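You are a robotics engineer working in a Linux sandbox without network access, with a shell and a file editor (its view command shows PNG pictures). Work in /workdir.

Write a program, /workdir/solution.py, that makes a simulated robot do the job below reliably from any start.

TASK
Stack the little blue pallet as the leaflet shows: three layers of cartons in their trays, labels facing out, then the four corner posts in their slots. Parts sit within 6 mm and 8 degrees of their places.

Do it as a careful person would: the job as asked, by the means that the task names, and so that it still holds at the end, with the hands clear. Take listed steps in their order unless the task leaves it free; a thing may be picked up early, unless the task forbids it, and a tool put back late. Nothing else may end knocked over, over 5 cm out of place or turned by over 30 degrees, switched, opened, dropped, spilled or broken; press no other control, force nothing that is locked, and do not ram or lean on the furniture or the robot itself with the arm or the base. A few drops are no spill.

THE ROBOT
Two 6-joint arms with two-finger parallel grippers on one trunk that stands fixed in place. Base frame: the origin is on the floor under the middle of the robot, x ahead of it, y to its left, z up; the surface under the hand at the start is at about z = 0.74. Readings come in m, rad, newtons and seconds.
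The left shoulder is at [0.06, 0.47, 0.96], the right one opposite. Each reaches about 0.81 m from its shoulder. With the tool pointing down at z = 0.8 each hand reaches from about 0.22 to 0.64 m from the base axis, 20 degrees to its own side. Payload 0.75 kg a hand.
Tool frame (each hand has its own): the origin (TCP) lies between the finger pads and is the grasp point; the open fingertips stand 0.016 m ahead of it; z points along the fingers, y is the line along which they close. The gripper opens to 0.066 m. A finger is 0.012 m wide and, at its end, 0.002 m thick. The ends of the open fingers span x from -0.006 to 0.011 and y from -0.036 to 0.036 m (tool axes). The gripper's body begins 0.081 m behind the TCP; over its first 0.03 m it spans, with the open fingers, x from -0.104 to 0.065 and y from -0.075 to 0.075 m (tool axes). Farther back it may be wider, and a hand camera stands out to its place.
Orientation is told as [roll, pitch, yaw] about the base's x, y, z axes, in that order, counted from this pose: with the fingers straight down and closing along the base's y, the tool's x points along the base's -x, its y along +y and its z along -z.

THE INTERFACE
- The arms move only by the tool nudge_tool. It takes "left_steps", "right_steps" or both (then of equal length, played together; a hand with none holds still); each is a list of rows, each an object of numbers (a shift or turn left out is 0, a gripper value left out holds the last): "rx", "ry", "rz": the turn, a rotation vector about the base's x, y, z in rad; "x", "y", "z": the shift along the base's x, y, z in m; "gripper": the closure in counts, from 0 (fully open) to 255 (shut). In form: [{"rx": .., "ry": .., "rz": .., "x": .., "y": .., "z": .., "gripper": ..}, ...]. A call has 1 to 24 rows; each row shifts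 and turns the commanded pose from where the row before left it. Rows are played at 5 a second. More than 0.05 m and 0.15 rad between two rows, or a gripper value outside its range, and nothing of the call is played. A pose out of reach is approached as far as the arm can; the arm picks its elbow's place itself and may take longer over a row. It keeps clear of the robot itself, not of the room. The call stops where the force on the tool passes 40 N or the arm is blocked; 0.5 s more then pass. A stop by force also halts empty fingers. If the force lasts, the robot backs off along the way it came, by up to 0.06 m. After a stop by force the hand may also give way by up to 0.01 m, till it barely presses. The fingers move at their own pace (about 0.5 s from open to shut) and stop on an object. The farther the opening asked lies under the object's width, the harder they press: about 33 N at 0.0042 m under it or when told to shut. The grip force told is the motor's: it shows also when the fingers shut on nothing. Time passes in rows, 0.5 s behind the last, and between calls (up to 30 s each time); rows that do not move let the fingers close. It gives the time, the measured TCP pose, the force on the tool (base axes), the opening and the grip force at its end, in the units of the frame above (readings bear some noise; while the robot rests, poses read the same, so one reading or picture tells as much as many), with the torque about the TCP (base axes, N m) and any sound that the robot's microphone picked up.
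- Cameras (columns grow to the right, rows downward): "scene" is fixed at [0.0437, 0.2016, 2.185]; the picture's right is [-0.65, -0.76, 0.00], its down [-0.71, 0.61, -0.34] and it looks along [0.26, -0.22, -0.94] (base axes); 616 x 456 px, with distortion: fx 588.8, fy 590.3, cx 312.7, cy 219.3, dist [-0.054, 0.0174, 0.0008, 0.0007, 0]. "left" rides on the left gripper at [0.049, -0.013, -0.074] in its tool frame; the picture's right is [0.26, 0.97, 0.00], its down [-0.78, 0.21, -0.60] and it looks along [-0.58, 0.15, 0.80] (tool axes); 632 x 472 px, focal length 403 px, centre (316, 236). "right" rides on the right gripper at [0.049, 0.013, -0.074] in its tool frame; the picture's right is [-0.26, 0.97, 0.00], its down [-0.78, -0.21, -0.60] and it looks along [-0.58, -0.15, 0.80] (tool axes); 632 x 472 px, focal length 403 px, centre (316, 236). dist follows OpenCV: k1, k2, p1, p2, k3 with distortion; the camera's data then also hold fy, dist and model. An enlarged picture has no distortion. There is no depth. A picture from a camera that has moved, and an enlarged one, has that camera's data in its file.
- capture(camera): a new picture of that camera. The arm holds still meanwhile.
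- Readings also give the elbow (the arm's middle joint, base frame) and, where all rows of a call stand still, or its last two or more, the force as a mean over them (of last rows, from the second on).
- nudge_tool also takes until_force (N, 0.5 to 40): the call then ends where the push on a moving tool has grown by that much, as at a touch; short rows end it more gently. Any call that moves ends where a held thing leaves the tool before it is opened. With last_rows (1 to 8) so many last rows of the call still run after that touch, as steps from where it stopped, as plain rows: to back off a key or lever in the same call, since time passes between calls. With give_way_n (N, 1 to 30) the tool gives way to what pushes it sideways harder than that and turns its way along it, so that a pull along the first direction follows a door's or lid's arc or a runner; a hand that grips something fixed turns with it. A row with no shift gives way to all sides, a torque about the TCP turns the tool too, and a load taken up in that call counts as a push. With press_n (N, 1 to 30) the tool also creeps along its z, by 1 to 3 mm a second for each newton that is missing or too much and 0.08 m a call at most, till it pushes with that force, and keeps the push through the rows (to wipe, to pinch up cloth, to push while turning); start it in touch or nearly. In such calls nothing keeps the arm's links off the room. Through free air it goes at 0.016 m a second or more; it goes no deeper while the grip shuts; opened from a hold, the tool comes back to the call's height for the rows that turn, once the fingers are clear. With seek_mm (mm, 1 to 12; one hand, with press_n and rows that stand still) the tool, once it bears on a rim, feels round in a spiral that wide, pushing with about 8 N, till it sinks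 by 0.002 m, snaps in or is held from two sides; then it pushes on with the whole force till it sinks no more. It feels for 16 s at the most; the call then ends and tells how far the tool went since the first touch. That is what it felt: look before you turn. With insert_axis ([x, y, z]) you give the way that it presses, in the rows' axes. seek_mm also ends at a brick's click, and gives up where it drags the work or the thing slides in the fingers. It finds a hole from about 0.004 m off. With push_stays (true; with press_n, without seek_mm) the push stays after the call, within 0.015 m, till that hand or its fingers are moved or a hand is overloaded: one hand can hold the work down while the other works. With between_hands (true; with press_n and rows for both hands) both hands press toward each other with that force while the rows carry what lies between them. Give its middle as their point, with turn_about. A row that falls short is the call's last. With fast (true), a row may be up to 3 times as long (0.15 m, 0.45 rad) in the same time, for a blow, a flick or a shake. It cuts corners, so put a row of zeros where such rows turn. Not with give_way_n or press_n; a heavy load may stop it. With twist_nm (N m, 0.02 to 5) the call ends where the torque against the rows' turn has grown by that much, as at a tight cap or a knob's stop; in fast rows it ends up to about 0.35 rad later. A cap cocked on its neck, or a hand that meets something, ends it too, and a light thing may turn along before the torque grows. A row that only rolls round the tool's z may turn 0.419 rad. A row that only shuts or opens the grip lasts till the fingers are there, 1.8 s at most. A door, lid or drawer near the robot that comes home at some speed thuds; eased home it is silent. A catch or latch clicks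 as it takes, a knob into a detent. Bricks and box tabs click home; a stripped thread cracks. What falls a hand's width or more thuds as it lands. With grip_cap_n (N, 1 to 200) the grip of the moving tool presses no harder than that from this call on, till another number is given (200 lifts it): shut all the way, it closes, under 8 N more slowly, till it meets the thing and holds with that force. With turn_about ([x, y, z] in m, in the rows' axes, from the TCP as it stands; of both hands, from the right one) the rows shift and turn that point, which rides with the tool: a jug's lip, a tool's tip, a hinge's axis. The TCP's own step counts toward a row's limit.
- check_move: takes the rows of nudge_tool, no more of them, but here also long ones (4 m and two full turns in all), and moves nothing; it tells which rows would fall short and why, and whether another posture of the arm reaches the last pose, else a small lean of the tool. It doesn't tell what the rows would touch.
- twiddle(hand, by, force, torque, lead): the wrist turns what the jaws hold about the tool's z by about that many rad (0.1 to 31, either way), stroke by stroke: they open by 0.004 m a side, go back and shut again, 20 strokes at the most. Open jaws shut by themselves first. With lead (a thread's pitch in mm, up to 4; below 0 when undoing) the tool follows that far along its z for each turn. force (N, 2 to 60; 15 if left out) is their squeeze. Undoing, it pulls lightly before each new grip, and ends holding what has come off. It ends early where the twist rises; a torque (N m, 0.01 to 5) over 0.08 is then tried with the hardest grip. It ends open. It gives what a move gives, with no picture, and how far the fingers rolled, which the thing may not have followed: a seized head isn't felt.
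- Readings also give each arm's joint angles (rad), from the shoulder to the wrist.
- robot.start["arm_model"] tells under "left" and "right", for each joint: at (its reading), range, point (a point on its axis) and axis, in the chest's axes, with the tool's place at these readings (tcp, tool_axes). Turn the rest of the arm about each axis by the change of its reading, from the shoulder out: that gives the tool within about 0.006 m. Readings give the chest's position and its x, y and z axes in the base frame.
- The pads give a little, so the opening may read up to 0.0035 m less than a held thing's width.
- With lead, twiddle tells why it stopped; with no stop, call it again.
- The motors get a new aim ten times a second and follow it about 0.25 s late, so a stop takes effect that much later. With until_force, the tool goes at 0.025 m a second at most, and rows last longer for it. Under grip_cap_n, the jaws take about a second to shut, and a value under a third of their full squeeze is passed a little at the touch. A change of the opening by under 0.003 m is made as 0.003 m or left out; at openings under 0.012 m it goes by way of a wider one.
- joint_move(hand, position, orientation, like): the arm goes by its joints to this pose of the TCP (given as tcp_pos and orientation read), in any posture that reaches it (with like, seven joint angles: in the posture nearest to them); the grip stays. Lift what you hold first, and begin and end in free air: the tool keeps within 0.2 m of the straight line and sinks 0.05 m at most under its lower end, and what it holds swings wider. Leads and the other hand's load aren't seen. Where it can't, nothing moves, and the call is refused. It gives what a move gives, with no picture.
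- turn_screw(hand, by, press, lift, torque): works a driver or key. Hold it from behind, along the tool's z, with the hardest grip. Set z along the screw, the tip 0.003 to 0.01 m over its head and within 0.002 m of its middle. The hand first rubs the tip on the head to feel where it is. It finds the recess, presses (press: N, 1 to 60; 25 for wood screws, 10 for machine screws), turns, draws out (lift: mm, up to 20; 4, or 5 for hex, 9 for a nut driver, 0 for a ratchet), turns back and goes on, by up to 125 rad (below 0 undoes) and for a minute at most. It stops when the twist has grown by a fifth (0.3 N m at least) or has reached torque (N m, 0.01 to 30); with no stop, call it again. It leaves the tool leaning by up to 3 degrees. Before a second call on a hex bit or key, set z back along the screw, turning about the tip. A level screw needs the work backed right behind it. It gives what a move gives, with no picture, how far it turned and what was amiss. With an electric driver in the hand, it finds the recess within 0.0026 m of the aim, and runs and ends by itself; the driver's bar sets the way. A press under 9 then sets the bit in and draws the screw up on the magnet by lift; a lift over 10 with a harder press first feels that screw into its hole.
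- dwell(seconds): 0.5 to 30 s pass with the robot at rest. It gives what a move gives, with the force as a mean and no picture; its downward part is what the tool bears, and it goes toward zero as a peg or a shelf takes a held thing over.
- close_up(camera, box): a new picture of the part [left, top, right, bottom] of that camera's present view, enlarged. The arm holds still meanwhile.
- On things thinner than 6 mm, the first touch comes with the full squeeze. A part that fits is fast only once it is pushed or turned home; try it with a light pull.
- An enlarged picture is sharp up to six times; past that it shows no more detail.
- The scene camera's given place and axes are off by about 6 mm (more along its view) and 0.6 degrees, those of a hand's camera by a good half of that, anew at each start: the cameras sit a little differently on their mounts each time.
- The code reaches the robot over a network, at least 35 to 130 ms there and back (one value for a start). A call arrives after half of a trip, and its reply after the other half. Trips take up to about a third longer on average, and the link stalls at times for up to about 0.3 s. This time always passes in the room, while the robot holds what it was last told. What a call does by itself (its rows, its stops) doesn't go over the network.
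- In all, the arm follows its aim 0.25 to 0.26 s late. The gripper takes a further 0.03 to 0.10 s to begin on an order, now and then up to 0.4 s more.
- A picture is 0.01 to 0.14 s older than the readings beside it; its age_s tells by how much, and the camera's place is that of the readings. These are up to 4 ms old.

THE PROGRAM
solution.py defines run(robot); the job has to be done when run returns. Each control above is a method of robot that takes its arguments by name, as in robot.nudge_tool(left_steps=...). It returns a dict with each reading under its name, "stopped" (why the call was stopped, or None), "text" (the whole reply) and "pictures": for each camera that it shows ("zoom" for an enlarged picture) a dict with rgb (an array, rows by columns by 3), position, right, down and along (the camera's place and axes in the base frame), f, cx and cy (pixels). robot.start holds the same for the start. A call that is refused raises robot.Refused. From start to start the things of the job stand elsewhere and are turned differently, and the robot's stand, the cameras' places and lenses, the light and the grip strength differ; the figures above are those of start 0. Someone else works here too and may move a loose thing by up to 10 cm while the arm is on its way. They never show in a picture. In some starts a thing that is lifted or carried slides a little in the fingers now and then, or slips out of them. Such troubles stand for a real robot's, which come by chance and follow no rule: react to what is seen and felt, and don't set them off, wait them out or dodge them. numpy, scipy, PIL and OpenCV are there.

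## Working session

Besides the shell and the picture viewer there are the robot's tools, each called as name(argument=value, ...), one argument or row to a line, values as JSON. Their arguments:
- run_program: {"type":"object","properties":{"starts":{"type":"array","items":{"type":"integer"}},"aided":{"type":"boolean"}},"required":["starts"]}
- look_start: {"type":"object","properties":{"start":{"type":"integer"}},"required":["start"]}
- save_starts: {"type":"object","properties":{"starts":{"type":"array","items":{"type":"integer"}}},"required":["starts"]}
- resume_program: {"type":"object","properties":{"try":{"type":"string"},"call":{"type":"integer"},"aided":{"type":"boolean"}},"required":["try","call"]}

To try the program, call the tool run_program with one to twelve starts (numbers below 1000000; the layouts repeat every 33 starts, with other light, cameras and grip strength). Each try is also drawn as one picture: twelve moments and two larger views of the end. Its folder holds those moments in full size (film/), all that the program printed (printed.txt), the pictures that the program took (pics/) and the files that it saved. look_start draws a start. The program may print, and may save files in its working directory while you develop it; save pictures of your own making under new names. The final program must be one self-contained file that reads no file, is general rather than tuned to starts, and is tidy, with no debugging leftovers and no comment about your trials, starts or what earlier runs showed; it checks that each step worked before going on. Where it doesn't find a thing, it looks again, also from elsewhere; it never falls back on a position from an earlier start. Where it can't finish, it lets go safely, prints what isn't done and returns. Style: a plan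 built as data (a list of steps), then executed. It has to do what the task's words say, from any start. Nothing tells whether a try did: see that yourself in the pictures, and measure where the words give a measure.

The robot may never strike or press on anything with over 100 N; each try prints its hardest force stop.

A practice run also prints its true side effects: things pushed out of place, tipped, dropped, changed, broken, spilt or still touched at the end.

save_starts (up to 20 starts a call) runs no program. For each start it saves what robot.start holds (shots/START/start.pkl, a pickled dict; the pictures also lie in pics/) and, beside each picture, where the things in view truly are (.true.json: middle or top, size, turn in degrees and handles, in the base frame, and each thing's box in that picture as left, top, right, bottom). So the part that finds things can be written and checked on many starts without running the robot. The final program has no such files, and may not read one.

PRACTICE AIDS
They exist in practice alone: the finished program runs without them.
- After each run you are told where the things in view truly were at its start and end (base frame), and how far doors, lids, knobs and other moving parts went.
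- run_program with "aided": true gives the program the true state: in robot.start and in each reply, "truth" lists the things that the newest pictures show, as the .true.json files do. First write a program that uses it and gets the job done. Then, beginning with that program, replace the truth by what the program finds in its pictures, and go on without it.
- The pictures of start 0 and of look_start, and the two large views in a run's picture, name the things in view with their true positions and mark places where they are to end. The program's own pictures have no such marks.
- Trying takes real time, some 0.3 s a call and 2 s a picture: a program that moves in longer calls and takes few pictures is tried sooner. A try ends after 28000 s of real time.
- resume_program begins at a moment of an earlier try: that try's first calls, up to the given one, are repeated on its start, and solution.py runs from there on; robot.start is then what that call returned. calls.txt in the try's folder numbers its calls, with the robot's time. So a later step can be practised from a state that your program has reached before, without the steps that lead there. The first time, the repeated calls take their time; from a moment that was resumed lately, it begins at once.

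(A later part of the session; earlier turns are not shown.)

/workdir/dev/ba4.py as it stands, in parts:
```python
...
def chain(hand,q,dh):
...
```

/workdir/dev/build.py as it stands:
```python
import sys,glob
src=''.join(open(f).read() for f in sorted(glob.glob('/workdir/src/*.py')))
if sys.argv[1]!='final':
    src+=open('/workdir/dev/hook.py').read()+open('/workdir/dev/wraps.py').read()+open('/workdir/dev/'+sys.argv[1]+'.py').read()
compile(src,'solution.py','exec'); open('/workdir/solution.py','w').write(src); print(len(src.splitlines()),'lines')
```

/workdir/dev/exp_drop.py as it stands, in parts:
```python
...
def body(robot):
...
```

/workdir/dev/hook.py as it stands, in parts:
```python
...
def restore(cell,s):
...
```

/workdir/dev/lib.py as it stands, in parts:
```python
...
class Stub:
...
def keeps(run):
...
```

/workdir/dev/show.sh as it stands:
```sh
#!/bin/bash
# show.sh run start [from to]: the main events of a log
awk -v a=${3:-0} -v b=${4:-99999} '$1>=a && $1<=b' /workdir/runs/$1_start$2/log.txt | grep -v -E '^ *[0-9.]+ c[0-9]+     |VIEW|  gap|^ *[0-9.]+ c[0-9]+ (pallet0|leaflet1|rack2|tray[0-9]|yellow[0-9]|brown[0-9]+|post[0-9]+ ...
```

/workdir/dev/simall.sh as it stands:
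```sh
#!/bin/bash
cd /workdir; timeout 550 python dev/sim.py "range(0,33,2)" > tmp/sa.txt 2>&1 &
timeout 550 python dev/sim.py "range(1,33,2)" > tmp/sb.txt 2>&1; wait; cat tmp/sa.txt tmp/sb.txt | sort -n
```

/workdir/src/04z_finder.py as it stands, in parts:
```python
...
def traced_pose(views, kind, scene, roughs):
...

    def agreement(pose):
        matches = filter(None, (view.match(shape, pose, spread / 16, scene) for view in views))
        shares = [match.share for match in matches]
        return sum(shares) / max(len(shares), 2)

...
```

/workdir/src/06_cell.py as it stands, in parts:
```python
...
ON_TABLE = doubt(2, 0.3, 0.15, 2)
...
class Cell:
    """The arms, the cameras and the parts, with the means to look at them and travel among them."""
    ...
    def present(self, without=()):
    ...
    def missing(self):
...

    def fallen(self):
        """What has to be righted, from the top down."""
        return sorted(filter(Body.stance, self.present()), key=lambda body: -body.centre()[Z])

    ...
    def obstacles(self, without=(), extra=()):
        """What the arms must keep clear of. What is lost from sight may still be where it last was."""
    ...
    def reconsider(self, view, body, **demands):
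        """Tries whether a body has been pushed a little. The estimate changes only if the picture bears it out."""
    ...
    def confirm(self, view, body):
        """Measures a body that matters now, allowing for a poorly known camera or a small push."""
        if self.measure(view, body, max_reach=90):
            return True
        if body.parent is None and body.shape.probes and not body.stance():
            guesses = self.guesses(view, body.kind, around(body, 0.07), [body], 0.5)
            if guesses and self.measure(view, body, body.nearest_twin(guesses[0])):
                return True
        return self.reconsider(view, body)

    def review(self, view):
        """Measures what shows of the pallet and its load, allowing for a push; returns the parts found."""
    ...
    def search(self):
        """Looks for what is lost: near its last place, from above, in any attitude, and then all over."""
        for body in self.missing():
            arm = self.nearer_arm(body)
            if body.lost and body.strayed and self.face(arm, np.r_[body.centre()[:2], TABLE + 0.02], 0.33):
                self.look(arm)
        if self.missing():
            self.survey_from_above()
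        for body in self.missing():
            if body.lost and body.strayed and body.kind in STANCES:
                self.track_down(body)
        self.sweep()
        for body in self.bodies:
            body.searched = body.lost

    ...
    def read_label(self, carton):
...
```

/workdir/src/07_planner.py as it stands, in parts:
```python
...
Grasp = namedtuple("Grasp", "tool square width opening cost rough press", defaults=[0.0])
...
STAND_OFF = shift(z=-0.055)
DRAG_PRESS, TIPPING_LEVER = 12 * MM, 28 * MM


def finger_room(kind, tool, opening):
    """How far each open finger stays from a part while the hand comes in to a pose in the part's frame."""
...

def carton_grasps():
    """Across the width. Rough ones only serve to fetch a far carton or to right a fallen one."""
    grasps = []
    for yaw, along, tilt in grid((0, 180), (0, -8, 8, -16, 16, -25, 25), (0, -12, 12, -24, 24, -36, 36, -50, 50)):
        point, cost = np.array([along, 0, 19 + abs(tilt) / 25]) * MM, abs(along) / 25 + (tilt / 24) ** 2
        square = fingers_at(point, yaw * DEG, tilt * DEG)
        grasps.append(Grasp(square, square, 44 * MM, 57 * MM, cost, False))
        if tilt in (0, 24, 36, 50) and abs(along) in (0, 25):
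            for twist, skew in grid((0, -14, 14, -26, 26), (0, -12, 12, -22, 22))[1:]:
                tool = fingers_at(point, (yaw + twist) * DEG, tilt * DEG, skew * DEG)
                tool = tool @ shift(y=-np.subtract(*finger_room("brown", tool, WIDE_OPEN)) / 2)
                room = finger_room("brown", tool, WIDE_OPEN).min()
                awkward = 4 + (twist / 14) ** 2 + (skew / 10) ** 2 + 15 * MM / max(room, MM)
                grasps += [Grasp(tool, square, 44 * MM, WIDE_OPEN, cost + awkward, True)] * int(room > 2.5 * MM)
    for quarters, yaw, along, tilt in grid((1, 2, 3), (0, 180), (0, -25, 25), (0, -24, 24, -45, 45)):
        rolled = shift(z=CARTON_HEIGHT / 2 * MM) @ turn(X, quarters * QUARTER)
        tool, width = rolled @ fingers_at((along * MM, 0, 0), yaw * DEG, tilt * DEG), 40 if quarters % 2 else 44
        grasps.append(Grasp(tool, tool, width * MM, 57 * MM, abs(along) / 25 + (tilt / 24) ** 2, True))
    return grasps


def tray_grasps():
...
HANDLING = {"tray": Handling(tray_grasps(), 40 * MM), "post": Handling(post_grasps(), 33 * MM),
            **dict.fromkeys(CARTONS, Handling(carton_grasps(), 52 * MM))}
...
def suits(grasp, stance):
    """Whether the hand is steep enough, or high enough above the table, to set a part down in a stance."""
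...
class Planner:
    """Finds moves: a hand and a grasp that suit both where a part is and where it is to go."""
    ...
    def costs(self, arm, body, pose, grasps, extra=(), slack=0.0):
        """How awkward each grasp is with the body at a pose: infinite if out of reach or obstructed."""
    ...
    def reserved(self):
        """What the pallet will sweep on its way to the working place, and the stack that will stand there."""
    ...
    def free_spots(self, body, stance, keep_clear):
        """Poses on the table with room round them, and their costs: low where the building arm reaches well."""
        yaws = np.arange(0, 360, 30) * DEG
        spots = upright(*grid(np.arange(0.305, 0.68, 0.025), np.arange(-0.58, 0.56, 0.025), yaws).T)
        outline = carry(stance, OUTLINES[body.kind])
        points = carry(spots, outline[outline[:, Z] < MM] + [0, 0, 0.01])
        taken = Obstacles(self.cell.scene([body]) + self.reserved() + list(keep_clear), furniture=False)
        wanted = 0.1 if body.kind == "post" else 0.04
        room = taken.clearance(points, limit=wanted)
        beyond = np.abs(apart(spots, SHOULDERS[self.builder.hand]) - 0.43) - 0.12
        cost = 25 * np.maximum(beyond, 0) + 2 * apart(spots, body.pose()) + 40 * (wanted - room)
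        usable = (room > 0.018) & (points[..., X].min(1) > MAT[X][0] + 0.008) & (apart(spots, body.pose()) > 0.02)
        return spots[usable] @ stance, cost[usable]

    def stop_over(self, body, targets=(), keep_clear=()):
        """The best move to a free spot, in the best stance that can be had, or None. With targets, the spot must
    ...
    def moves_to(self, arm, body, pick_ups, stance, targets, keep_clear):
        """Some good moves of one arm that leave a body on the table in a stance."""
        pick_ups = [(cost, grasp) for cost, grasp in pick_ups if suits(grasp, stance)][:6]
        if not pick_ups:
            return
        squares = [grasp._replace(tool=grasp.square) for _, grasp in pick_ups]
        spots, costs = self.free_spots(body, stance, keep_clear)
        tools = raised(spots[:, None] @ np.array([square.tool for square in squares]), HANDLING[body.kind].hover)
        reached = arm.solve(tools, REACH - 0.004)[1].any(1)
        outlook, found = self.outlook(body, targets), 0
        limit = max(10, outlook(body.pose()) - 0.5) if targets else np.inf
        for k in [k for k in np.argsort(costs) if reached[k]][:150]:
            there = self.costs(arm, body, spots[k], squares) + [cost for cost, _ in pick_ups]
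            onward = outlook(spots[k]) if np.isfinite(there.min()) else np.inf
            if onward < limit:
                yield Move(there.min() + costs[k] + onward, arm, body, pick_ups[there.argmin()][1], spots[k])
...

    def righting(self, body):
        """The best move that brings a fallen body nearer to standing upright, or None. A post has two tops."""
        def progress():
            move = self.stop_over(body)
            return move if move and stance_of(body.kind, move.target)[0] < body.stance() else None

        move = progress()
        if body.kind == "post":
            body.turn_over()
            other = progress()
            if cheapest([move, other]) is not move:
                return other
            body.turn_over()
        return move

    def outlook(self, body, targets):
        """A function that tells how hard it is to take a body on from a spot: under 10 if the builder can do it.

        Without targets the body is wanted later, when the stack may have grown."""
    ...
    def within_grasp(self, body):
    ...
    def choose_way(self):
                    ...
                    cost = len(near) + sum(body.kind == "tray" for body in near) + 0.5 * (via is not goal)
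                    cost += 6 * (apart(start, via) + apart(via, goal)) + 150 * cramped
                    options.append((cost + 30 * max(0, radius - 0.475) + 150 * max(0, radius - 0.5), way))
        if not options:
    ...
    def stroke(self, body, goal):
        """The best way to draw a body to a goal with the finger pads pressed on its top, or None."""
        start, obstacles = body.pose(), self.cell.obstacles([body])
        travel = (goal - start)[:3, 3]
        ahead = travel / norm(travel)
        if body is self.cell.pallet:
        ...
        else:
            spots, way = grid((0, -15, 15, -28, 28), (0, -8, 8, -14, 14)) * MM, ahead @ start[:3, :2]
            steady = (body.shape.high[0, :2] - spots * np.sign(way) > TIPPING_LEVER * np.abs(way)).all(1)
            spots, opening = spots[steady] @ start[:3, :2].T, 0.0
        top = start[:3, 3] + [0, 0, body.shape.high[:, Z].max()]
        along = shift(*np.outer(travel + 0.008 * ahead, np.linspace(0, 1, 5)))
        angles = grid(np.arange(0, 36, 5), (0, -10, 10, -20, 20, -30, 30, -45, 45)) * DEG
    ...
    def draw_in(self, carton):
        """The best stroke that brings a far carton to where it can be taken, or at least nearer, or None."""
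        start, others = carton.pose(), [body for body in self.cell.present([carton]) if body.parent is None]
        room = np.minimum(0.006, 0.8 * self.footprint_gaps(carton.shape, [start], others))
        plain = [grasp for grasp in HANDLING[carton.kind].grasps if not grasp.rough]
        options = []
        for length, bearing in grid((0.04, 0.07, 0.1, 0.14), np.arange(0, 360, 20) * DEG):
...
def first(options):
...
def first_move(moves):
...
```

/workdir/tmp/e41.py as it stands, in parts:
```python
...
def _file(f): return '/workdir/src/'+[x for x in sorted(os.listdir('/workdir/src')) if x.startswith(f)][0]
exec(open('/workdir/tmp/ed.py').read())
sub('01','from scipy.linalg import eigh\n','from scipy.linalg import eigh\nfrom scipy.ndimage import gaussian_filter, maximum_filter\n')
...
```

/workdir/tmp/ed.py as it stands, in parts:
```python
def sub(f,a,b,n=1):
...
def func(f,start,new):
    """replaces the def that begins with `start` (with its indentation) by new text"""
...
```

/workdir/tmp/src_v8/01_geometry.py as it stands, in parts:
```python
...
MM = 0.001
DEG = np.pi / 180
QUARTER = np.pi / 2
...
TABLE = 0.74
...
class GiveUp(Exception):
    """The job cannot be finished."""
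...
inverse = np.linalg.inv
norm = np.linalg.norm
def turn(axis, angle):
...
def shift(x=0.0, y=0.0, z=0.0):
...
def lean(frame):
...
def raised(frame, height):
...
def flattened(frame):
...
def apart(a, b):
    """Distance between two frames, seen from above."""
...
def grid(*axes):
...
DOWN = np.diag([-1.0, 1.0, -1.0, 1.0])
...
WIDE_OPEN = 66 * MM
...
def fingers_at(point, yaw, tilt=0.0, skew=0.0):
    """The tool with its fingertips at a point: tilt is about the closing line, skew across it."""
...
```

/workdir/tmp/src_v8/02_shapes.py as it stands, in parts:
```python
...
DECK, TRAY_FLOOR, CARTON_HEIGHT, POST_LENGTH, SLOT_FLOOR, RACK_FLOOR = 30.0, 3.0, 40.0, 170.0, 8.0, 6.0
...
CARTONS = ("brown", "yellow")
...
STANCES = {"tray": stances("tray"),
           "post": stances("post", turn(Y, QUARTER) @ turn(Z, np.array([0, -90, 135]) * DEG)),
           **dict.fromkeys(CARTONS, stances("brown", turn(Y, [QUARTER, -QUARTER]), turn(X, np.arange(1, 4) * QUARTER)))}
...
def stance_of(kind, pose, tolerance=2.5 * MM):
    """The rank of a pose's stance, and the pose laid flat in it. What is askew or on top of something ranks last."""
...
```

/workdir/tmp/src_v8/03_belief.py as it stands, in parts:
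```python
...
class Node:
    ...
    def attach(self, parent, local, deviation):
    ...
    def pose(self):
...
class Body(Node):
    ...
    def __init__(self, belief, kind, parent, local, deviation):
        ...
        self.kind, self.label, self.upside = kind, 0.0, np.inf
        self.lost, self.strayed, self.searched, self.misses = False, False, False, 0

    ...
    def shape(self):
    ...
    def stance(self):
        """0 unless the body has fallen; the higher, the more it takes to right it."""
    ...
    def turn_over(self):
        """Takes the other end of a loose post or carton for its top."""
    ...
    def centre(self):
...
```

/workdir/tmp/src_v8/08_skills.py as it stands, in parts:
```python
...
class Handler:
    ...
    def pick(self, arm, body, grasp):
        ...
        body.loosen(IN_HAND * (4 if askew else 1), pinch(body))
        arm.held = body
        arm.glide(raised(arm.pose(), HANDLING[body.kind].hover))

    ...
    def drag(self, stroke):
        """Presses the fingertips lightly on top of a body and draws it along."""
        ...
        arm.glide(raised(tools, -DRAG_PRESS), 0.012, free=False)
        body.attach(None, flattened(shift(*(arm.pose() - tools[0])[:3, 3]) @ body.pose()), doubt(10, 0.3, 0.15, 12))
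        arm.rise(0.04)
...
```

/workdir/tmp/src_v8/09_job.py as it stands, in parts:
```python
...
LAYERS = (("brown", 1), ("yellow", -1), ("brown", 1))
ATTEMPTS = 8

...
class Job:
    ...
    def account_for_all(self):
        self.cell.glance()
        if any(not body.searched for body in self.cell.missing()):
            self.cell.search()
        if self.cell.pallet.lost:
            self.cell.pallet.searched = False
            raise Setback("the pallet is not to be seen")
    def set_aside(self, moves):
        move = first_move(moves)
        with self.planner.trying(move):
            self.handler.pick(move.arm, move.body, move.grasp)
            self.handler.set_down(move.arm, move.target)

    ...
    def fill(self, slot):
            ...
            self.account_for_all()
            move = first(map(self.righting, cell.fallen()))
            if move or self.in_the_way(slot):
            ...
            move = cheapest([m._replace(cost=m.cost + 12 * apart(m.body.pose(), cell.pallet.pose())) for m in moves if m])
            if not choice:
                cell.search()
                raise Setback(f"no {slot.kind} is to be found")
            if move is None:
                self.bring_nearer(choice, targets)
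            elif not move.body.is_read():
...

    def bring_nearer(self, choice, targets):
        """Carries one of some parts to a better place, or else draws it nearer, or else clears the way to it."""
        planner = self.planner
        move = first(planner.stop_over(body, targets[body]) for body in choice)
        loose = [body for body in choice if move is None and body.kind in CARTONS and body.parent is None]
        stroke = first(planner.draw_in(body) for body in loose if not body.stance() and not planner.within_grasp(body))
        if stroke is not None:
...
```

```bash
cd /workdir; rm -rf tmp/src_v8b; cp -r src tmp/src_v8b; cat > tmp/e1.py <<'E'
exec(open('/workdir/tmp/ed.py').read())
sub('04z','''    def agreement(pose):
        matches =''','''    def agreement(pose):
        if any(other is shape and norm(((there - pose) @ hub)[:3, 3]) < 0.012 for other, there in scene):
            return 0
        matches =''')
sub('06','''        return self.reconsider(view, body)

''','''        return self.reconsider(view, body, least_share=0.7 if body.kind == "post" else 0.55)

''')
sub('03','self.lost, self.strayed, self.searched, self.misses = False, False, False, 0','self.lost, self.strayed, self.searches, self.misses = False, False, 0, 0')
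sub('06','body.searched = body.lost','body.searches = (body.searches + 1) * body.lost')
sub('09','if any(not body.searched for body in self.cell.missing()):','if any(not body.searches for body in self.cell.missing()):')
sub('09','self.cell.pallet.searched = False','self.cell.pallet.searches = 0')
func('06','    def fallen(','''
    def astray(self):
        """What has fallen or has turned up in a new place, from the top down."""
        loose = [body for body in self.present() if body.kind in STANCES and body.parent is None]
        return sorted((body for body in loose if body.strayed or body.stance()), key=lambda body: -body.centre()[Z])
''')
sub('08','''        arm.held = body
''','''        arm.held, body.strayed = body, False
''')
sub('09','first(map(self.righting, cell.fallen()))','first(map(self.tidying, cell.astray()))')
func('09','    def righting(','''
    def tidying(self, body):
        """The best move that rights a part or takes it from where the stack would come to block it, or None."""
        planner, read = self.planner, self.cell.read_label(body)
        if body.lost:
            return None
        body.strayed = False
        if body.stance():
            return planner.righting(body)
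        return None if read and planner.outlook(body, (), 0)(body.pose()) < 20 else planner.stop_over(body)
''')
sub('09','''            if not choice:
                cell.search()
''','''            if not choice:
                if all(body.searches >= SEARCHES for body in cell.missing()):
                    raise GiveUp(f"no {slot.kind} is to be found")
                cell.search()
''')
sub('09','ATTEMPTS = 8','ATTEMPTS, SEARCHES = 8, 4')
E
python tmp/e1.py; grep -n "fallen()\|searched" src/* dev/*.py | head; W=150 dev/show.sh 029 2200 | grep -n -E "DROP|TRACKED|SETBACK|MAKEROOM|STEP|TURNOVER" | head -50;  W=150 dev/show.sh 029 2202 | grep -n -E "DROP|TRACKED|SETBACK|MAKEROOM|STEP|TURNOVER" | head -50
```

```text
dev/exp_drop.py:23:        if not job.cell.fallen():
dev/exp_drop.py:27:        move=first(map(job.righting,job.cell.fallen()))
dev/exp_drop.py:28:        if move is None: log('NO RIGHTING'); move=job.planner.make_room(job.cell.fallen()[0])
1:   0.0 c0 STEP find the parts
2:  68.3 c31 STEP draw the pallet within reach
11: 148.2 c73 STEP tray 1
13: 165.1 c85 DROP tray4 [ 0.41 -0.14  0.82]
14: 165.1 c85 SETBACK the right arm was stopped: forced slip
18: 197.2 c99 TRACKED tray4 st1 at [ 0.41 -0.14  0.78] up [ 0. -0.  1.] lab 0.0/0.0 | true layer tr off 6 tilt 0
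25: 264.0 c139 STEP carton 1 of layer 1
27: 277.2 c148 DROP brown16 [ 0.35 -0.01  0.84]
28: 277.2 c148 SETBACK the right arm was stopped: forced slip
32: 309.1 c162 TRACKED brown16 st0 at [ 0.35 -0.01  0.76] up [ 0. -0.  1.] lab 0.0/0.0 | true small ca off 4 tilt 0
37: 351.9 c190 STEP carton 2 of layer 1
41: 384.8 c212 STEP carton 3 of layer 1
43: 401.6 c222 DROP brown12 [ 0.37 -0.09  0.9 ]
44: 401.6 c222 SETBACK the right arm was stopped: forced slip
48: 431.0 c236 TURNOVER brown12
49: 431.0 c236 TRACKED brown12 st2 at [ 0.27 -0.    0.76] up [ 0. -1. -0.] lab -2.0/2.0 | true small ca off 5 tilt 90
57: 505.2 c283 STEP carton 4 of layer 1
61: 546.0 c304 STEP tray 2
68: 611.3 c352 STEP carton 1 of layer 2
72: 641.3 c372 STEP carton 2 of layer 2
76: 681.0 c396 STEP carton 3 of layer 2
80: 721.6 c418 STEP carton 4 of layer 2
84: 760.7 c441 STEP tray 3
91: 859.9 c500 STEP carton 1 of layer 3
94: 877.6 c507 SETBACK the left arm was stopped: stopped in row 7 (left hand): the held thing left the tool; the commanded pose is now the measured one
98: 910.8 c521 TRACKED brown17 st0 at [0.32 0.14 0.76] up [-0.  0.  1.] lab 0.0/0.0 | true small ca off 5 tilt 0
107:1006.4 c571 STEP carton 2 of layer 3
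115:1088.0 c614 STEP carton 3 of layer 3
122:1164.6 c654 STEP carton 4 of layer 3
129:1218.3 c688 STEP carton 1 of layer 3
130:1218.3 c689 SETBACK no hand can take the part
132:1230.1 c694 SETBACK no hand can take the part
134:1236.9 c697 SETBACK no hand can take the part
136:1242.3 c700 SETBACK no hand can take the part
138:1248.2 c703 SETBACK no hand can take the part
140:1253.5 c706 SETBACK no hand can take the part
142:1259.1 c709 SETBACK no hand can take the part
144:1264.8 c712 SETBACK no hand can take the part
1:   0.0 c0 STEP find the parts
2:  62.1 c29 STEP draw the pallet within reach
12: 147.3 c75 DROP brown15 [ 0.48 -0.19  0.93]
13: 147.3 c75 SETBACK the right arm was stopped: forced slip
18: 174.6 c87 TRACKED brown15 LOST st0
24: 238.2 c114 TRACKED brown15 st3 at [ 0.56 -0.17  0.77] up [-0.18  0.02  0.98] lab 0.0/0.0 | true small ca off 8 tilt 171
27: 259.4 c122 TURNOVER brown15
29: 259.4 c122 STEP tray 1
42: 369.8 c185 STEP carton 1 of layer 1
46: 399.8 c205 STEP carton 2 of layer 1
48: 416.7 c217 DROP brown12 [ 0.38 -0.11  0.92]
49: 416.7 c217 SETBACK the right arm was stopped: forced slip
53: 448.1 c231 TRACKED brown12 st0 at [ 0.44 -0.2   0.76] up [-0. -0.  1.] lab 0.0/0.0 | true small ca off 6 tilt 180
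55: 454.1 c236 TURNOVER brown12
59: 497.3 c261 STEP carton 3 of layer 1
62: 509.4 c268 SETBACK the right arm was stopped: stopped in row 7 (right hand): the held thing left the tool; the commanded pose is now the measured one
66: 541.9 c282 TRACKED brown15 st0 at [ 0.34 -0.58  0.76] up [0. 0. 1.] lab 0.0/0.0 | true small ca off 6 tilt 0
71: 605.6 c318 STEP carton 4 of layer 1
75: 627.1 c325 SETBACK the brown has to be taken in another way
83: 700.9 c365 STEP tray 2
90: 774.5 c404 STEP carton 1 of layer 2
94: 806.1 c424 STEP carton 2 of layer 2
98: 835.8 c443 STEP carton 3 of layer 2
102: 876.2 c467 STEP carton 4 of layer 2
106: 919.9 c492 STEP tray 3
110: 949.9 c504 SETBACK the left arm was stopped: stopped in row 6 (left hand): the held thing left the tool; the commanded pose is now the measured one
114: 985.8 c519 TRACKED tray4 st0 at [0.36 0.14 0.75] up [0. 0. 1.] lab 0.0/0.0 | true layer tr off 8 tilt 0
122:1085.1 c583 STEP carton 1 of layer 3
129:1159.6 c622 STEP carton 2 of layer 3
136:1227.0 c661 STEP carton 3 of layer 3
139:1247.3 c673 DROP brown16 [0.4  0.21 0.81]
140:1247.3 c673 SETBACK the left arm was stopped: forced slip
144:1278.6 c687 TRACKED brown16 st0 at [0.4  0.21 0.76] up [-0. -0.  1.] lab 0.0/0.0 | true small ca off 8 tilt 0
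152:1356.0 c730 STEP carton 4 of layer 3
153:1356.0 c731 SETBACK no hand can take the part
155:1365.0 c736 SETBACK no hand can take the part
157:1374.0 c741 SETBACK no hand can take the part
159:1382.9 c746 SETBACK no hand can take the part
161:1391.8 c751 SETBACK no hand can take the part
163:1400.7 c756 SETBACK no hand can take the part
165:1409.7 c761 SETBACK no hand can take the part
167:1418.7 c766 SETBACK no hand can take the part
```

```bash
cd /workdir; W=170 dev/show.sh 029 2200 395 510; W=170 dev/show.sh 029 2200 1160 1232; echo; W=170 dev/show.sh 029 2202 440 500;  tail -28 runs/029_start2202/log.txt | cut -c1-100 | grep brown; tail -28 runs/029_start2200/log.txt | cut -c1-100 | grep -E "brown|pallet"
```

```text
 401.6 c222 DROP brown12 [ 0.37 -0.09  0.9 ]
 401.6 c222 SETBACK the right arm was stopped: forced slip
 401.6 c222 LOSE brown12
 402.6 c223 TRACK brown12
 425.9 c234   traced 0.93 4 views
 431.0 c236 TURNOVER brown12
 431.0 c236 TRACKED brown12 st2 at [ 0.27 -0.    0.76] up [ 0. -1. -0.] lab -2.0/2.0 | true small ca off 5 tilt 90
 437.1 c240   stack tray4[-0.3  0.5 -0. ] brown10[ 43.6 -23.7  -0.2] brown16[23.5 44.6  0.4]
 437.1 c241 PICK right brown11 [ 0.38 -0.48] tilt 0 
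 468.9 c261   released brown11 [ 4.17  0.43  0.06 -0.   -0.01  0.01]
 471.6 c263   stack tray4[0.  0.5 0.1] brown16[23.6 45.7 -0. ] brown10[ 45.3 -23.5  -0. ] brown11[-19.  -42.1  -0.1]
 471.6 c264 PICK right brown11 [ 0.45 -0.16] tilt 0 
 500.6 c281   released brown11 [ 1.67  0.68  0.01 -0.01  0.02 -0.15]
 505.2 c283   stack tray4[-0.2  0.4  0. ] brown16[23.8 45.9 -0.2] brown10[ 45.4 -23.8   0. ] brown11[-21.3 -41.9  -0.2]
 505.2 c283 STEP carton 4 of layer 1
 505.2 c284 PICK right brown15 [ 0.45 -0.58] tilt 12 
1160.1 c652   released brown13 [ 0.83  0.42  0.07 -0.01  0.01 -0.06]
1164.6 c654   stack tray5[ 0.7 -2.1 -0. ] brown17[23.1 43.1 -0.1] brown14[ 44.1 -24.7   0.2] brown13[-21.7 -44.6  -0.3]
1164.6 c654 STEP carton 4 of layer 3
1164.6 c655 PICK right brown17 [ 0.36 -0.12] tilt 0 
1179.0 c660 SETDOWN [ 0.33 -0.3 ]
1191.1 c668   released brown17 [-0.41 -1.3   0.06 -0.    0.01 -0.14]
1191.1 c669 PICK right brown17 [ 0.33 -0.3 ] tilt 0 
1215.5 c686   released brown17 [ 0.72 -0.01  0.13  0.01  0.01  0.1 ]
1218.3 c688   stack tray5[ 0.6 -2.1  0.1] brown14[ 44.3 -25.    0.2] brown17[-42.5  22.   -0. ] brown13[-21.6 -44.7  -0.3]
1218.3 c688 STEP carton 1 of layer 3
1218.3 c689 SETBACK no hand can take the part
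1230.1 c693   stack tray5[ 0.7 -2.   0.1] brown17[-42.5  22.3  -0. ] brown14[ 44.3 -24.9   0.1] brown13[-21.5 -44.6  -0.3]
1230.1 c694 SETBACK no hand can take the part

 442.5 c229   traced 1.07 4 views
 448.1 c231 TRACKED brown12 st0 at [ 0.44 -0.2   0.76] up [-0. -0.  1.] lab 0.0/0.0 | true small ca off 6 tilt 180
 451.0 c233   stack tray5[ 1.1 -0.6  0.2] brown10[24.1 42.8 -0.3]
 454.1 c236 TURNOVER brown12
 454.1 c237 PICK right brown14 [ 0.53 -0.56] tilt 0 
 494.3 c259   released brown14 [-0.6  -0.1   0.03  0.02 -0.   -0.23]
 497.3 c261   stack tray5[ 1.  -0.3  0.1] brown10[23.9 44.2 -0.1] brown14[ 44.  -22.9  -0.2]
 497.3 c261 STEP carton 3 of layer 1
 497.3 c262 PICK right brown15 [ 0.33 -0.58] tilt 0 
1427.6 c770   stack tray4[ 0.7 -0.4 -0.5] brown13[23.  43.4 -0.4] brown16[-22.5 -43.2  -0.1] brown17
1435.4 c772 brown10    [327.87 -59.11 792.9 ] 106.5 err [-3.13  5.89 -0.1 ] yaw -0.5 label 13.9 ok
1435.4 c772 brown11    [ 366.91 -115.84  792.79] -162.7 err [-3.09  6.16 -0.21] yaw 0.3 label 16.6 o
1435.4 c772 brown12    [ 442.98 -195.68  759.62] 80.0 err [-2.02  6.32 -0.38] yaw 59.0 label 10.6 ok
1435.4 c772 brown13    [329.05 -60.27 879.05] 106.9 err [-2.95  5.73  0.05] yaw -0.1 label 18.4 ok
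1435.4 c772 brown14    [386.05 -19.66 792.74] 17.3 err [-3.95  6.34 -0.26] yaw 0.3 label 18.5 ok
1435.4 c772 brown15    [424.92 -75.8  792.64] 107.0 err [-3.08  5.2  -0.36] yaw 0.0 label -10.1 ok
1435.4 c772 brown16    [425.18 -77.91 879.01] -72.8 err [-1.82  6.09  0.01] yaw 0.2 label 14.8 ok
1435.4 c772 brown17    [387.1  -20.15 878.95] -163.2 err [-2.9   6.85 -0.05] yaw -0.2 label -47.9 ok
1270.4 c714     brown12   ok sh 1.00 su 1.00 L 289 chi  0.3 [-0.12  0.03 -0.03  0.   -0.02 -0.  ]
1270.4 c714   stack tray5[ 0.7 -2.2  0. ] brown14[ 44.2 -25.2   0.1] brown17[-42.7  21.8  -0. ] brow
1276.0 c715 pallet0    [ 406.07 -143.89  754.45] 88.9 err [-5.93 -1.89 -0.55] yaw -0.1
1276.0 c715 brown10    [430.77 -98.82 792.75] 178.8 err [-6.23 -1.82 -0.25] yaw -0.2 label -18.4 ok
1276.0 c715 brown11    [ 448.06 -165.65  792.63] 89.0 err [-5.94 -1.65 -0.37] yaw -0.0 label -4.6 ok
1276.0 c715 brown12    [269.69  -3.72 762.07] 2.3 err [-5.31 -1.72  0.07] yaw -0.7 label -39.4 ok
1276.0 c715 brown13    [ 450.64 -166.42  878.7 ] 88.6 err [-5.36 -2.42 -0.3 ] yaw -0.4 label -5.0 ok
1276.0 c715 brown14    [ 432.24 -100.29  878.82] 179.0 err [-4.76 -2.29 -0.18] yaw 0.0 label -28.0 o
1276.0 c715 brown15    [ 381.25 -186.41  792.38] 178.5 err [-7.75 -2.41 -0.62] yaw -0.5 label 11.2 o
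1276.0 c715 brown16    [ 360.84 -119.58  792.7 ] 88.5 err [-6.16 -1.58 -0.3 ] yaw -0.5 label 9.4 ok
1276.0 c715 brown17    [ 383.58 -186.17  878.81] 178.9 err [-5.42 -2.17 -0.19] yaw -0.1 label 19.4 o
```

```bash
cd /workdir; cat > tmp/e2.py <<'E'
exec(open('/workdir/tmp/ed.py').read())
func('07','def carton_grasps(','''
def carton_grasps():
    """Across the width or the height. Rough ones only serve to fetch a far carton or to right a fallen one."""
    grasps, middle = [], shift(z=CARTON_HEIGHT / 2 * MM)
    for quarters, yaw, along, tilt in grid(range(4), (0, 180), (0, -8, 8, -16, 16, -25, 25),
                                           (0, -12, 12, -24, 24, -36, 36, -50, 50)):
        if quarters and (abs(along) not in (0, 25) or abs(tilt) not in (0, 24, 50)):
            continue
        roll, width = middle @ turn(X, quarters * QUARTER) @ inverse(middle), (40 if quarters % 2 else 44) * MM
        point, cost = np.array([along, 0, 19 + abs(tilt) / 25]) * MM, abs(along) / 25 + (tilt / 24) ** 2
        square = roll @ fingers_at(point, yaw * DEG, tilt * DEG)
        grasps.append(Grasp(square, square, width, 57 * MM, cost, quarters > 0))
        if tilt in (0, 24, 36, 50) and abs(along) in (0, 25):
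            for twist, skew in grid((0, -14, 14, -26, 26), (0, -12, 12, -22, 22))[1:]:
                tool = roll @ fingers_at(point, (yaw + twist) * DEG, tilt * DEG, skew * DEG)
                tool = tool @ shift(y=-np.subtract(*finger_room("brown", tool, WIDE_OPEN)) / 2)
                room = finger_room("brown", tool, WIDE_OPEN).min()
                awkward = 4 + (twist / 14) ** 2 + (skew / 10) ** 2 + 15 * MM / max(room, MM)
                grasps += [Grasp(tool, square, width, WIDE_OPEN, cost + awkward, True)] * int(room > 2.5 * MM)
    return grasps
''')
func('07','    def righting(','''
    def righting(self, body):
        """The best move that brings a fallen body nearer to standing upright or at least into the open, or None.
        Either end of a post may be its top."""
        def rank(move):
            return (np.inf,) if move is None else (stance_of(body.kind, move.target)[0], move.cost)

        move = self.stop_over(body)
        if body.kind == "post":
            body.turn_over()
            move = min(move, other := self.stop_over(body), key=rank)
            if move is not other:
                body.turn_over()
        if rank(move)[0] < body.stance():
            return move
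        self.cleared += [body] * (move is not None)
        return move if self.cleared.count(body) < 3 else None
''')
func('07','    def outlook(','''
    def outlook(self, body, targets, rank):
        """A function that tells how hard it is to take a body on from a spot, where its stance has some rank:
        under 10 if the builder can do it, 20 if no arm can. Without targets the stack may have grown by then."""
        grasps = [grasp for grasp in HANDLING[body.kind].grasps if grasp.tool is grasp.square and (
            any(suits(grasp, stance) for stance in STANCES[body.kind][rank - 1]) if rank else not grasp.rough)]
        own, tower = np.array([grasp.cost for grasp in grasps]), [] if targets else self.reserved()[-1:]
        arrival = own + np.min([self.costs(self.builder, body, target, grasps) for target in targets] or [0], 0)

        def onward(spot):
            alone = (self.costs(self.builder, body, spot, grasps, tower, -0.005) + arrival).min()
            if np.isfinite(alone):
                return min(alone, 9)
            helped = (self.costs(self.cell.arms["left"], body, spot, grasps, tower, -0.005) + own).min()
            return 10 + min(helped, 9) if np.isfinite(helped) else 20

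        return onward
''')
sub('07','outlook, found = self.outlook(body, targets), 0','outlook, found = self.outlook(body, targets, stance_of(body.kind, raised(stance, TABLE))[0]), 0')
sub('07','''        cost = 25 * np.maximum(beyond, 0) + 2 * apart(spots, body.pose()) + 40 * (wanted - room)
''','''        cost = 25 * np.maximum(beyond, 0) + 2 * apart(spots, body.pose()) + 40 * (wanted - room)
        cost += 12 * np.maximum(AWAY_FROM_EDGE - spots[:, X, 3], 0)
''')
sub('07','''                    cost += 6 * (apart(start, via) + apart(via, goal)) + 150 * cramped
''','''                    cost += 6 * (apart(start, via) + apart(via, goal)) + 150 * cramped + 12 * max(0, AWAY_FROM_EDGE - x)
''')
sub('07','DRAG_PRESS, TIPPING_LEVER = 12 * MM, 28 * MM','DRAG_PRESS, TIPPING_LEVER = 12 * MM, 28 * MM\nAWAY_FROM_EDGE = 0.4')
sub('07','''        start, obstacles = body.pose(), self.cell.obstacles([body])
        travel = (goal - start)[:3, 3]
''','''        start, obstacles = body.pose(), self.cell.obstacles([body])
        travel, top = (goal - start)[:3, 3], body.centre() * [1, 1, 2] - [0, 0, TABLE]
''')
sub('07','''            spots, way = grid((0, -15, 15, -28, 28), (0, -8, 8, -14, 14)) * MM, ahead @ start[:3, :2]
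''','''            axes = np.array([start[:3, X], np.cross((0, 0, 1), start[:3, X])])
            spots, way = grid((0, -15, 15, -28, 28), (0, -8, 8, -14, 14)) * MM, axes @ ahead
''')
sub('07','spots[steady] @ start[:3, :2].T, 0.0','spots[steady] @ axes, 0.0')
sub('07','''        top = start[:3, 3] + [0, 0, body.shape.high[:, Z].max()]
''','')
sub('07','''        """The best stroke that brings a far carton to where it can be taken, or at least nearer, or None."""
''','''        """The best stroke that brings a lying carton that no hand can take to a better place, or None."""
        if carton.kind not in CARTONS or carton.parent or carton.stance() not in (0, 2) or self.within_grasp(carton):
            return None
''')
sub('07','plain = [grasp for grasp in HANDLING[carton.kind].grasps if not grasp.rough]','plain = [grasp for grasp in HANDLING[carton.kind].grasps\n                 if grasp.tool is grasp.square and grasp.rough == bool(carton.stance())]')
sub('08','flattened(shift(*(arm.pose() - tools[0])[:3, 3]) @ body.pose()), doubt','shift(*(arm.pose() - tools[0])[:2, 3]) @ body.pose(), doubt')
sub('09','''        move = first_move(moves)
        with''','''        move = first_move(moves)
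        if isinstance(move, Stroke):
            return self.handler.drag(move)
        with''')
func('09','    def bring_nearer(','''
    def bring_nearer(self, choice, targets):
        """Carries one of some parts to a better place, or else draws it nearer, or else clears the way to it."""
        carrying = (self.planner.stop_over(body, targets[body]) for body in choice if not body.stance())
        self.set_aside(itertools.chain(carrying, map(self.planner.draw_in, choice), map(self.planner.make_room, choice)))
''')
func('09','    def tidying(','''
    def tidying(self, body):
        """The best move that rights a part or takes it from where the stack would come to block it, or None."""
        planner, read = self.planner, self.cell.read_label(body)
        if body.lost:
            return None
        body.strayed = False
        if body.stance():
            return planner.righting(body) or planner.draw_in(body)
        if read and planner.outlook(body, (), 0)(body.pose()) < 20:
            return None
        return planner.stop_over(body) or planner.draw_in(body)
''')
E
python tmp/e2.py; sed -i 's/job.cell.fallen()/[b for b in job.cell.astray() if b.stance()]/g; s/job.righting/job.tidying/' dev/exp_drop.py
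cat > tmp/tidy.py <<'E'
exec(open('/workdir/dev/lib.py').read())
run=sys.argv[1]; cell=Cell(Stub(int(run.split('start')[1]))); _STATE['cell']=cell
print(len(HANDLING['brown'].grasps),time.process_time())
for c,k in keeps(run):
    if k['step'] not in sys.argv[3:]: continue
    restore(cell,k['s']); b=cell.bodies[int(sys.argv[2])]; P=Planner(cell); t=time.time()
    m=P.righting(b) or P.draw_in(b)
    print(k['step'],b.stance(),b.centre(),m and (type(m).__name__,m.arm.hand,round(m.cost,1)),'%.1f s'%(time.time()-t))
    for _ in range(4):
        if isinstance(m,Move):
            b.attach(None,m.target,ON_TABLE); print('   ->',b.stance(),b.centre(),'tilt %.0f'%(lean(b.pose()@m.grasp.tool@DOWN)/DEG)); t=time.time()
            m=P.righting(b) if b.stance() else None
E
python tmp/tidy.py 029_start2200 12 "carton 4 of layer 1" "tray 3" "carton 4 of layer 3" &  python tmp/tidy.py 029_start2202 12 "carton 3 of layer 1" "tray 3" "carton 4 of layer 3"; wait
```

```text
1824 1.683155732
carton 3 of layer 1 2 [ 0.44 -0.2   0.76] ('Move', 'right', np.float64(15.6)) 0.2 s
   -> 1 [ 0.41 -0.22  0.78] tilt 42
   -> 0 [ 0.46 -0.23  0.76] tilt 24
tray 3 2 [ 0.44 -0.2   0.76] ('Move', 'right', np.float64(25.3)) 0.3 s
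   -> 1 [ 0.39 -0.25  0.78] tilt 54
   -> 0 [ 0.41 -0.28  0.76] tilt 36
carton 4 of layer 3 2 [ 0.44 -0.2   0.76] ('Move', 'right', np.float64(23.9)) 0.4 s
   -> 1 [ 0.45 -0.3   0.78] tilt 54
   -> 0 [ 0.46 -0.25  0.76] tilt 24
1824 1.700145997
carton 4 of layer 1 2 [ 0.27 -0.    0.76] ('Move', 'left', np.float64(24.3)) 0.5 s
   -> 1 [ 0.42 -0.01  0.78] tilt 42
   -> 0 [0.33 0.02 0.76] tilt 24
tray 3 2 [ 0.27 -0.    0.76] ('Move', 'left', np.float64(24.0)) 0.5 s
   -> 1 [0.42 0.01 0.78] tilt 42
   -> 0 [0.38 0.02 0.76] tilt 24
carton 4 of layer 3 2 [ 0.27 -0.    0.76] ('Move', 'left', np.float64(25.2)) 0.5 s
   -> 1 [0.42 0.01 0.78] tilt 45
   -> 0 [0.38 0.02 0.76] tilt 24
```

```bash
cd /workdir; cp tmp/sa.txt tmp/sa_old.txt; cp tmp/sb.txt tmp/sb_old.txt; dev/simall.sh | cut -c1-150; echo; cat tmp/sa_old.txt tmp/sb_old.txt | sort -n | cut -c1-100 | head -8
```

```text
0 lost0 r0.489 ~rb10 ~rb15 > ~lt3 DRAG-r-yellow6(142mm,side0.9,tilt35) ~lt5 ~lb14 ~lb13 ~lb12 ~rp18R ~rp21R n 30 t10
1 lost0 r0.476 ~rb11 ~rb16 > ~lt3 ~lt5 ~lb14 ~lb15 ~lb12 ~lb13 n 28 t11
2 lost0 r0.466 ~rb10 ~rb11 > > ~lt3 ~ry6 ~lt5 ~lb16 ~lb15 ~lb12 ~lb13 ~rp21R n 31 t9
3 lost0 r0.477 ~rb10 ~rb11 ~rb15 > > ~lb17 ~lt3 ~ry6R ~lt5 ~lb16 ~lb14 ~lb13 ~lb12 n 32 t12
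4 lost0 r0.503 ~ry8 ~rb16 ~lb17 > ~lb10R ~lt3 ~ry6R ~lt5 ~lb14 ~lb13 ~lb12 ~lb12 ~lb15 n 32 t19
5 lost0 r0.468 ~rt4 ~ry8 ~ry9 > ~lb16 ~lt3 ~lt5 ~lb14 ~lb15 ~lb13 ~lb12 ~rp21R n 31 t9
6 lost0 r0.476 ~rb10 ~rb11 ~rb15 > > ~lb17 ~lt3 ~ry9R ~rp18R ~rp21R ~rp19 ~ry8R ~lt5 ~lb16 ~lb14 ~lb13 ~lb12 n 36 t11
7 lost0 r0.489 ~rb11 > ~lb17 ~lb16 ~lt3 ~lt5 ~lb15 ~lb14 ~lb13 ~lb12 ~rp21R n 30 t15
8 lost0 r0.477 ~rb11 ~rb16 > > ~lb15 ~lb14 ~lt3 ~lt5 ~rb10R ~lb17 ~lb13 ~lb12 n 31 t11
9 lost0 r0.465 ~rb10 ~rb11 > ~lb17 ~lt3 ~lt5 ~lb14 ~lb15 ~lb13 ~lb12 n 29 t9
10 lost0 r0.465 ~rt4 ~ry9 ~rb10 ~rb11 > ~lb15 ~lt3 ~lt5 ~lb17 ~lb14 ~lb12 ~lb13 n 31 t11
11 lost0 r0.491 ~ry8 ~rb11 > ~lb16 ~rb10R ~lt3 ~ry9R ~lt5 ~lb15 ~lb14 ~lb13 ~lb12 n 31 t13
12 lost0 r0.476 ~rb11 ~rb16 > ~lb17 ~lt3 ~lt5 ~lb14 ~lb15 ~lb13 ~lb12 ~rp18R ~rp21R n 31 t10
13 lost0 r0.465 ~rt4 ~ry8 ~ry9 ~rb10 ~rb11 ~rb17 > ~lb16 ~lt3 ~lt5 ~lb15 ~lb14 ~lb12 ~lb13 ~rp18R ~rp21R n 35 t10
14 lost0 r0.477 ~ry9 ~rb10 > > ~lb17 ~lb14 ~lt3 ~ry8R ~lt5 ~lb15 ~lb12 ~lb13 n 31 t10
15 lost0 r0.476 ~rt4 ~rb10 ~rb11 ~rb16 > ~lt3 ~lt5 ~lb14 ~lb15 ~lb13 ~lb12 ~rp19R ~rp18R ~rp20R ~rp21R n 34 t9
16 lost0 r0.476 ~rb10 ~rb11 ~rb15 > > ~lb16 ~lt3 ~lt5 ~lb17 ~lb14 ~lb13 ~lb12 n 31 t11
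17 lost0 r0.479 ~rt4 ~ry9 ~rb10 ~rb11 ~rb16 > ~lb12 ~lt3 ~ry6R ~lt5 ~lb17 ~lb15 ~lb14 ~lb13 ~rp21R n 34 t14
18 lost0 r0.479 ~rt4 ~ry7 ~ry9 ~rb10 ~rb11 ~rb17 > ~lb16 ~lt3 ~ry6R ~lt5 ~lb14 ~lb15 ~lb13 ~lb12 n 34 t12
19 lost0 r0.476 ~ry6 ~rb10 ~rb14 > ~lt3 ~lt5 ~lb15 ~lb11 ~lb12 ~rp18R ~rp21R n 30 t9
20 lost0 r0.491 ~rb10 ~rb11 ~rb16 > ~lb17 ~lt3 ~ry9 ~lt5 ~lb14 ~lb15 ~lb13 ~lb12 n 31 t16
21 lost0 r0.476 ~ry6 ~rb11 ~rb15 > > ~lb10R ~lb17 ~lt3 ~lt5 ~lb16 ~lb14 ~lb12 ~lb13 n 32 t10
22 lost0 r0.465 ~rb11 ~rb17 > ~ry6 ~lt5 ~lb15 ~lb16 ~lb12 n 27 t10
23 lost0 r0.500 ~rt4 ~ry8 ~rb10 ~rb11 ~rb16 > ~lb17 ~lt3 ~lt5 ~lb14 ~lb15 ~lb12 ~lb13 n 32 t15
24 lost0 r0.489 ~rb10 ~rb11 ~rb16 > ~lt3 ~lt5 ~lb14 ~lb15 ~lb13 ~lb12 n 29 t9
25 lost0 r0.477 ~rb10 ~rb11 ~rb17 > ~lt3 ~ry6R ~ry7R ~lt5 ~lb14 ~lb16 ~lb13 ~lb12 n 31 t11
26 lost0 r0.497 ~rt4 ~rb10 ~rb11 > ~lb16 ~lt3 ~ry8 ~lt5 ~lb14 ~lb15 ~lb12 ~lb13 n 31 t10
27 lost0 r0.468 ~rt4 ~ry8 ~rb10 > ~lt3 ~lt5 ~lb16 ~lb17 ~lb12 ~lb13 n 29 t9
28 lost0 r0.477 ~rb15 > ~lt3 ~ry6R ~lt5 ~lb16 ~lb14 ~lb17 ~lb12 ~rp21R n 29 t14
29 lost0 r0.465 ~rt4 ~ry6 ~rb10 ~rb14 > ~lt3 ~ry9 ~lt5 ~lb16 ~lb15 ~lb11 ~lb12 ~rp18R ~rp21R n 33 t11
30 lost0 r0.480 ~ry9 ~rb10R ~rb11 > > ~lb17 ~lb16R ~lt3 ~ry8R ~lt5 ~lb14 ~lb15 ~lb12 ~lb13 n 33 t11
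31 lost0 r0.476 ~ry6 ~rb10 ~rb13 ~rb17 > > ~lb16 ~lt3 ~lt5 ~lb14R ~lb15 ~lb12 ~lb11 ~rp18R n 33 t11
32 lost0 r0.466 ~ry9 ~rb11 > ~lb16 ~lb17 ~lt3 ~lt5 ~lb14 ~lb15 ~lb12 ~lb13 n 30 t8

0 lost0 r0.489 ~rb10 ~rb15 > ~lt3 DRAG-r-yellow6(142mm,side0.9,tilt35) ~lt5 ~lb16 ~lb14 ~lb13 ~lb12 
1 lost0 r0.476 ~rb11 ~rb16 > ~lt3 ~lt5 ~lb14 ~lb15 ~lb12 ~lb13 n 28 t10
2 lost0 r0.466 ~rb10 ~rb11 > > ~lt3 ~ry6 ~lt5 ~lb16 ~lb15 ~lb12 ~lb13 ~rp21R n 31 t9
3 lost0 r0.468 ~rb10 ~rb11 ~rb15 > > ~lb17 ~lt3 ~ry6R ~lt5 ~lb16 ~lb14 ~lb13 ~lb12 n 32 t11
4 lost0 r0.503 ~ry8 ~rb16 ~lb17 > ~lb10R ~lt3 ~ry6R ~lt5 ~lb14 ~lb13 ~lb12 ~lb15 n 31 t16
5 lost0 r0.504 ~ry8 ~rb11 > ~lb16 ~lt3 ~lt5 ~lb14 ~lb15 ~lb13 ~lb12 ~rp21R n 30 t14
6 lost0 r0.476 ~rb10 ~rb11 ~rb15 > > ~lb17 ~lt3 ~ry9R ~rp18R ~rp21R ~rp19 ~ry8R ~lt5 ~lb16 ~lb14 ~lb
7 lost0 r0.489 ~rb11 > ~lb17 ~lb16 ~lt3 ~lt5 ~lb15 ~lb14 ~lb13 ~lb12 ~rp21R n 30 t11
```

```bash
cd /workdir; python dev/build.py full
```

```text
2490 lines
```

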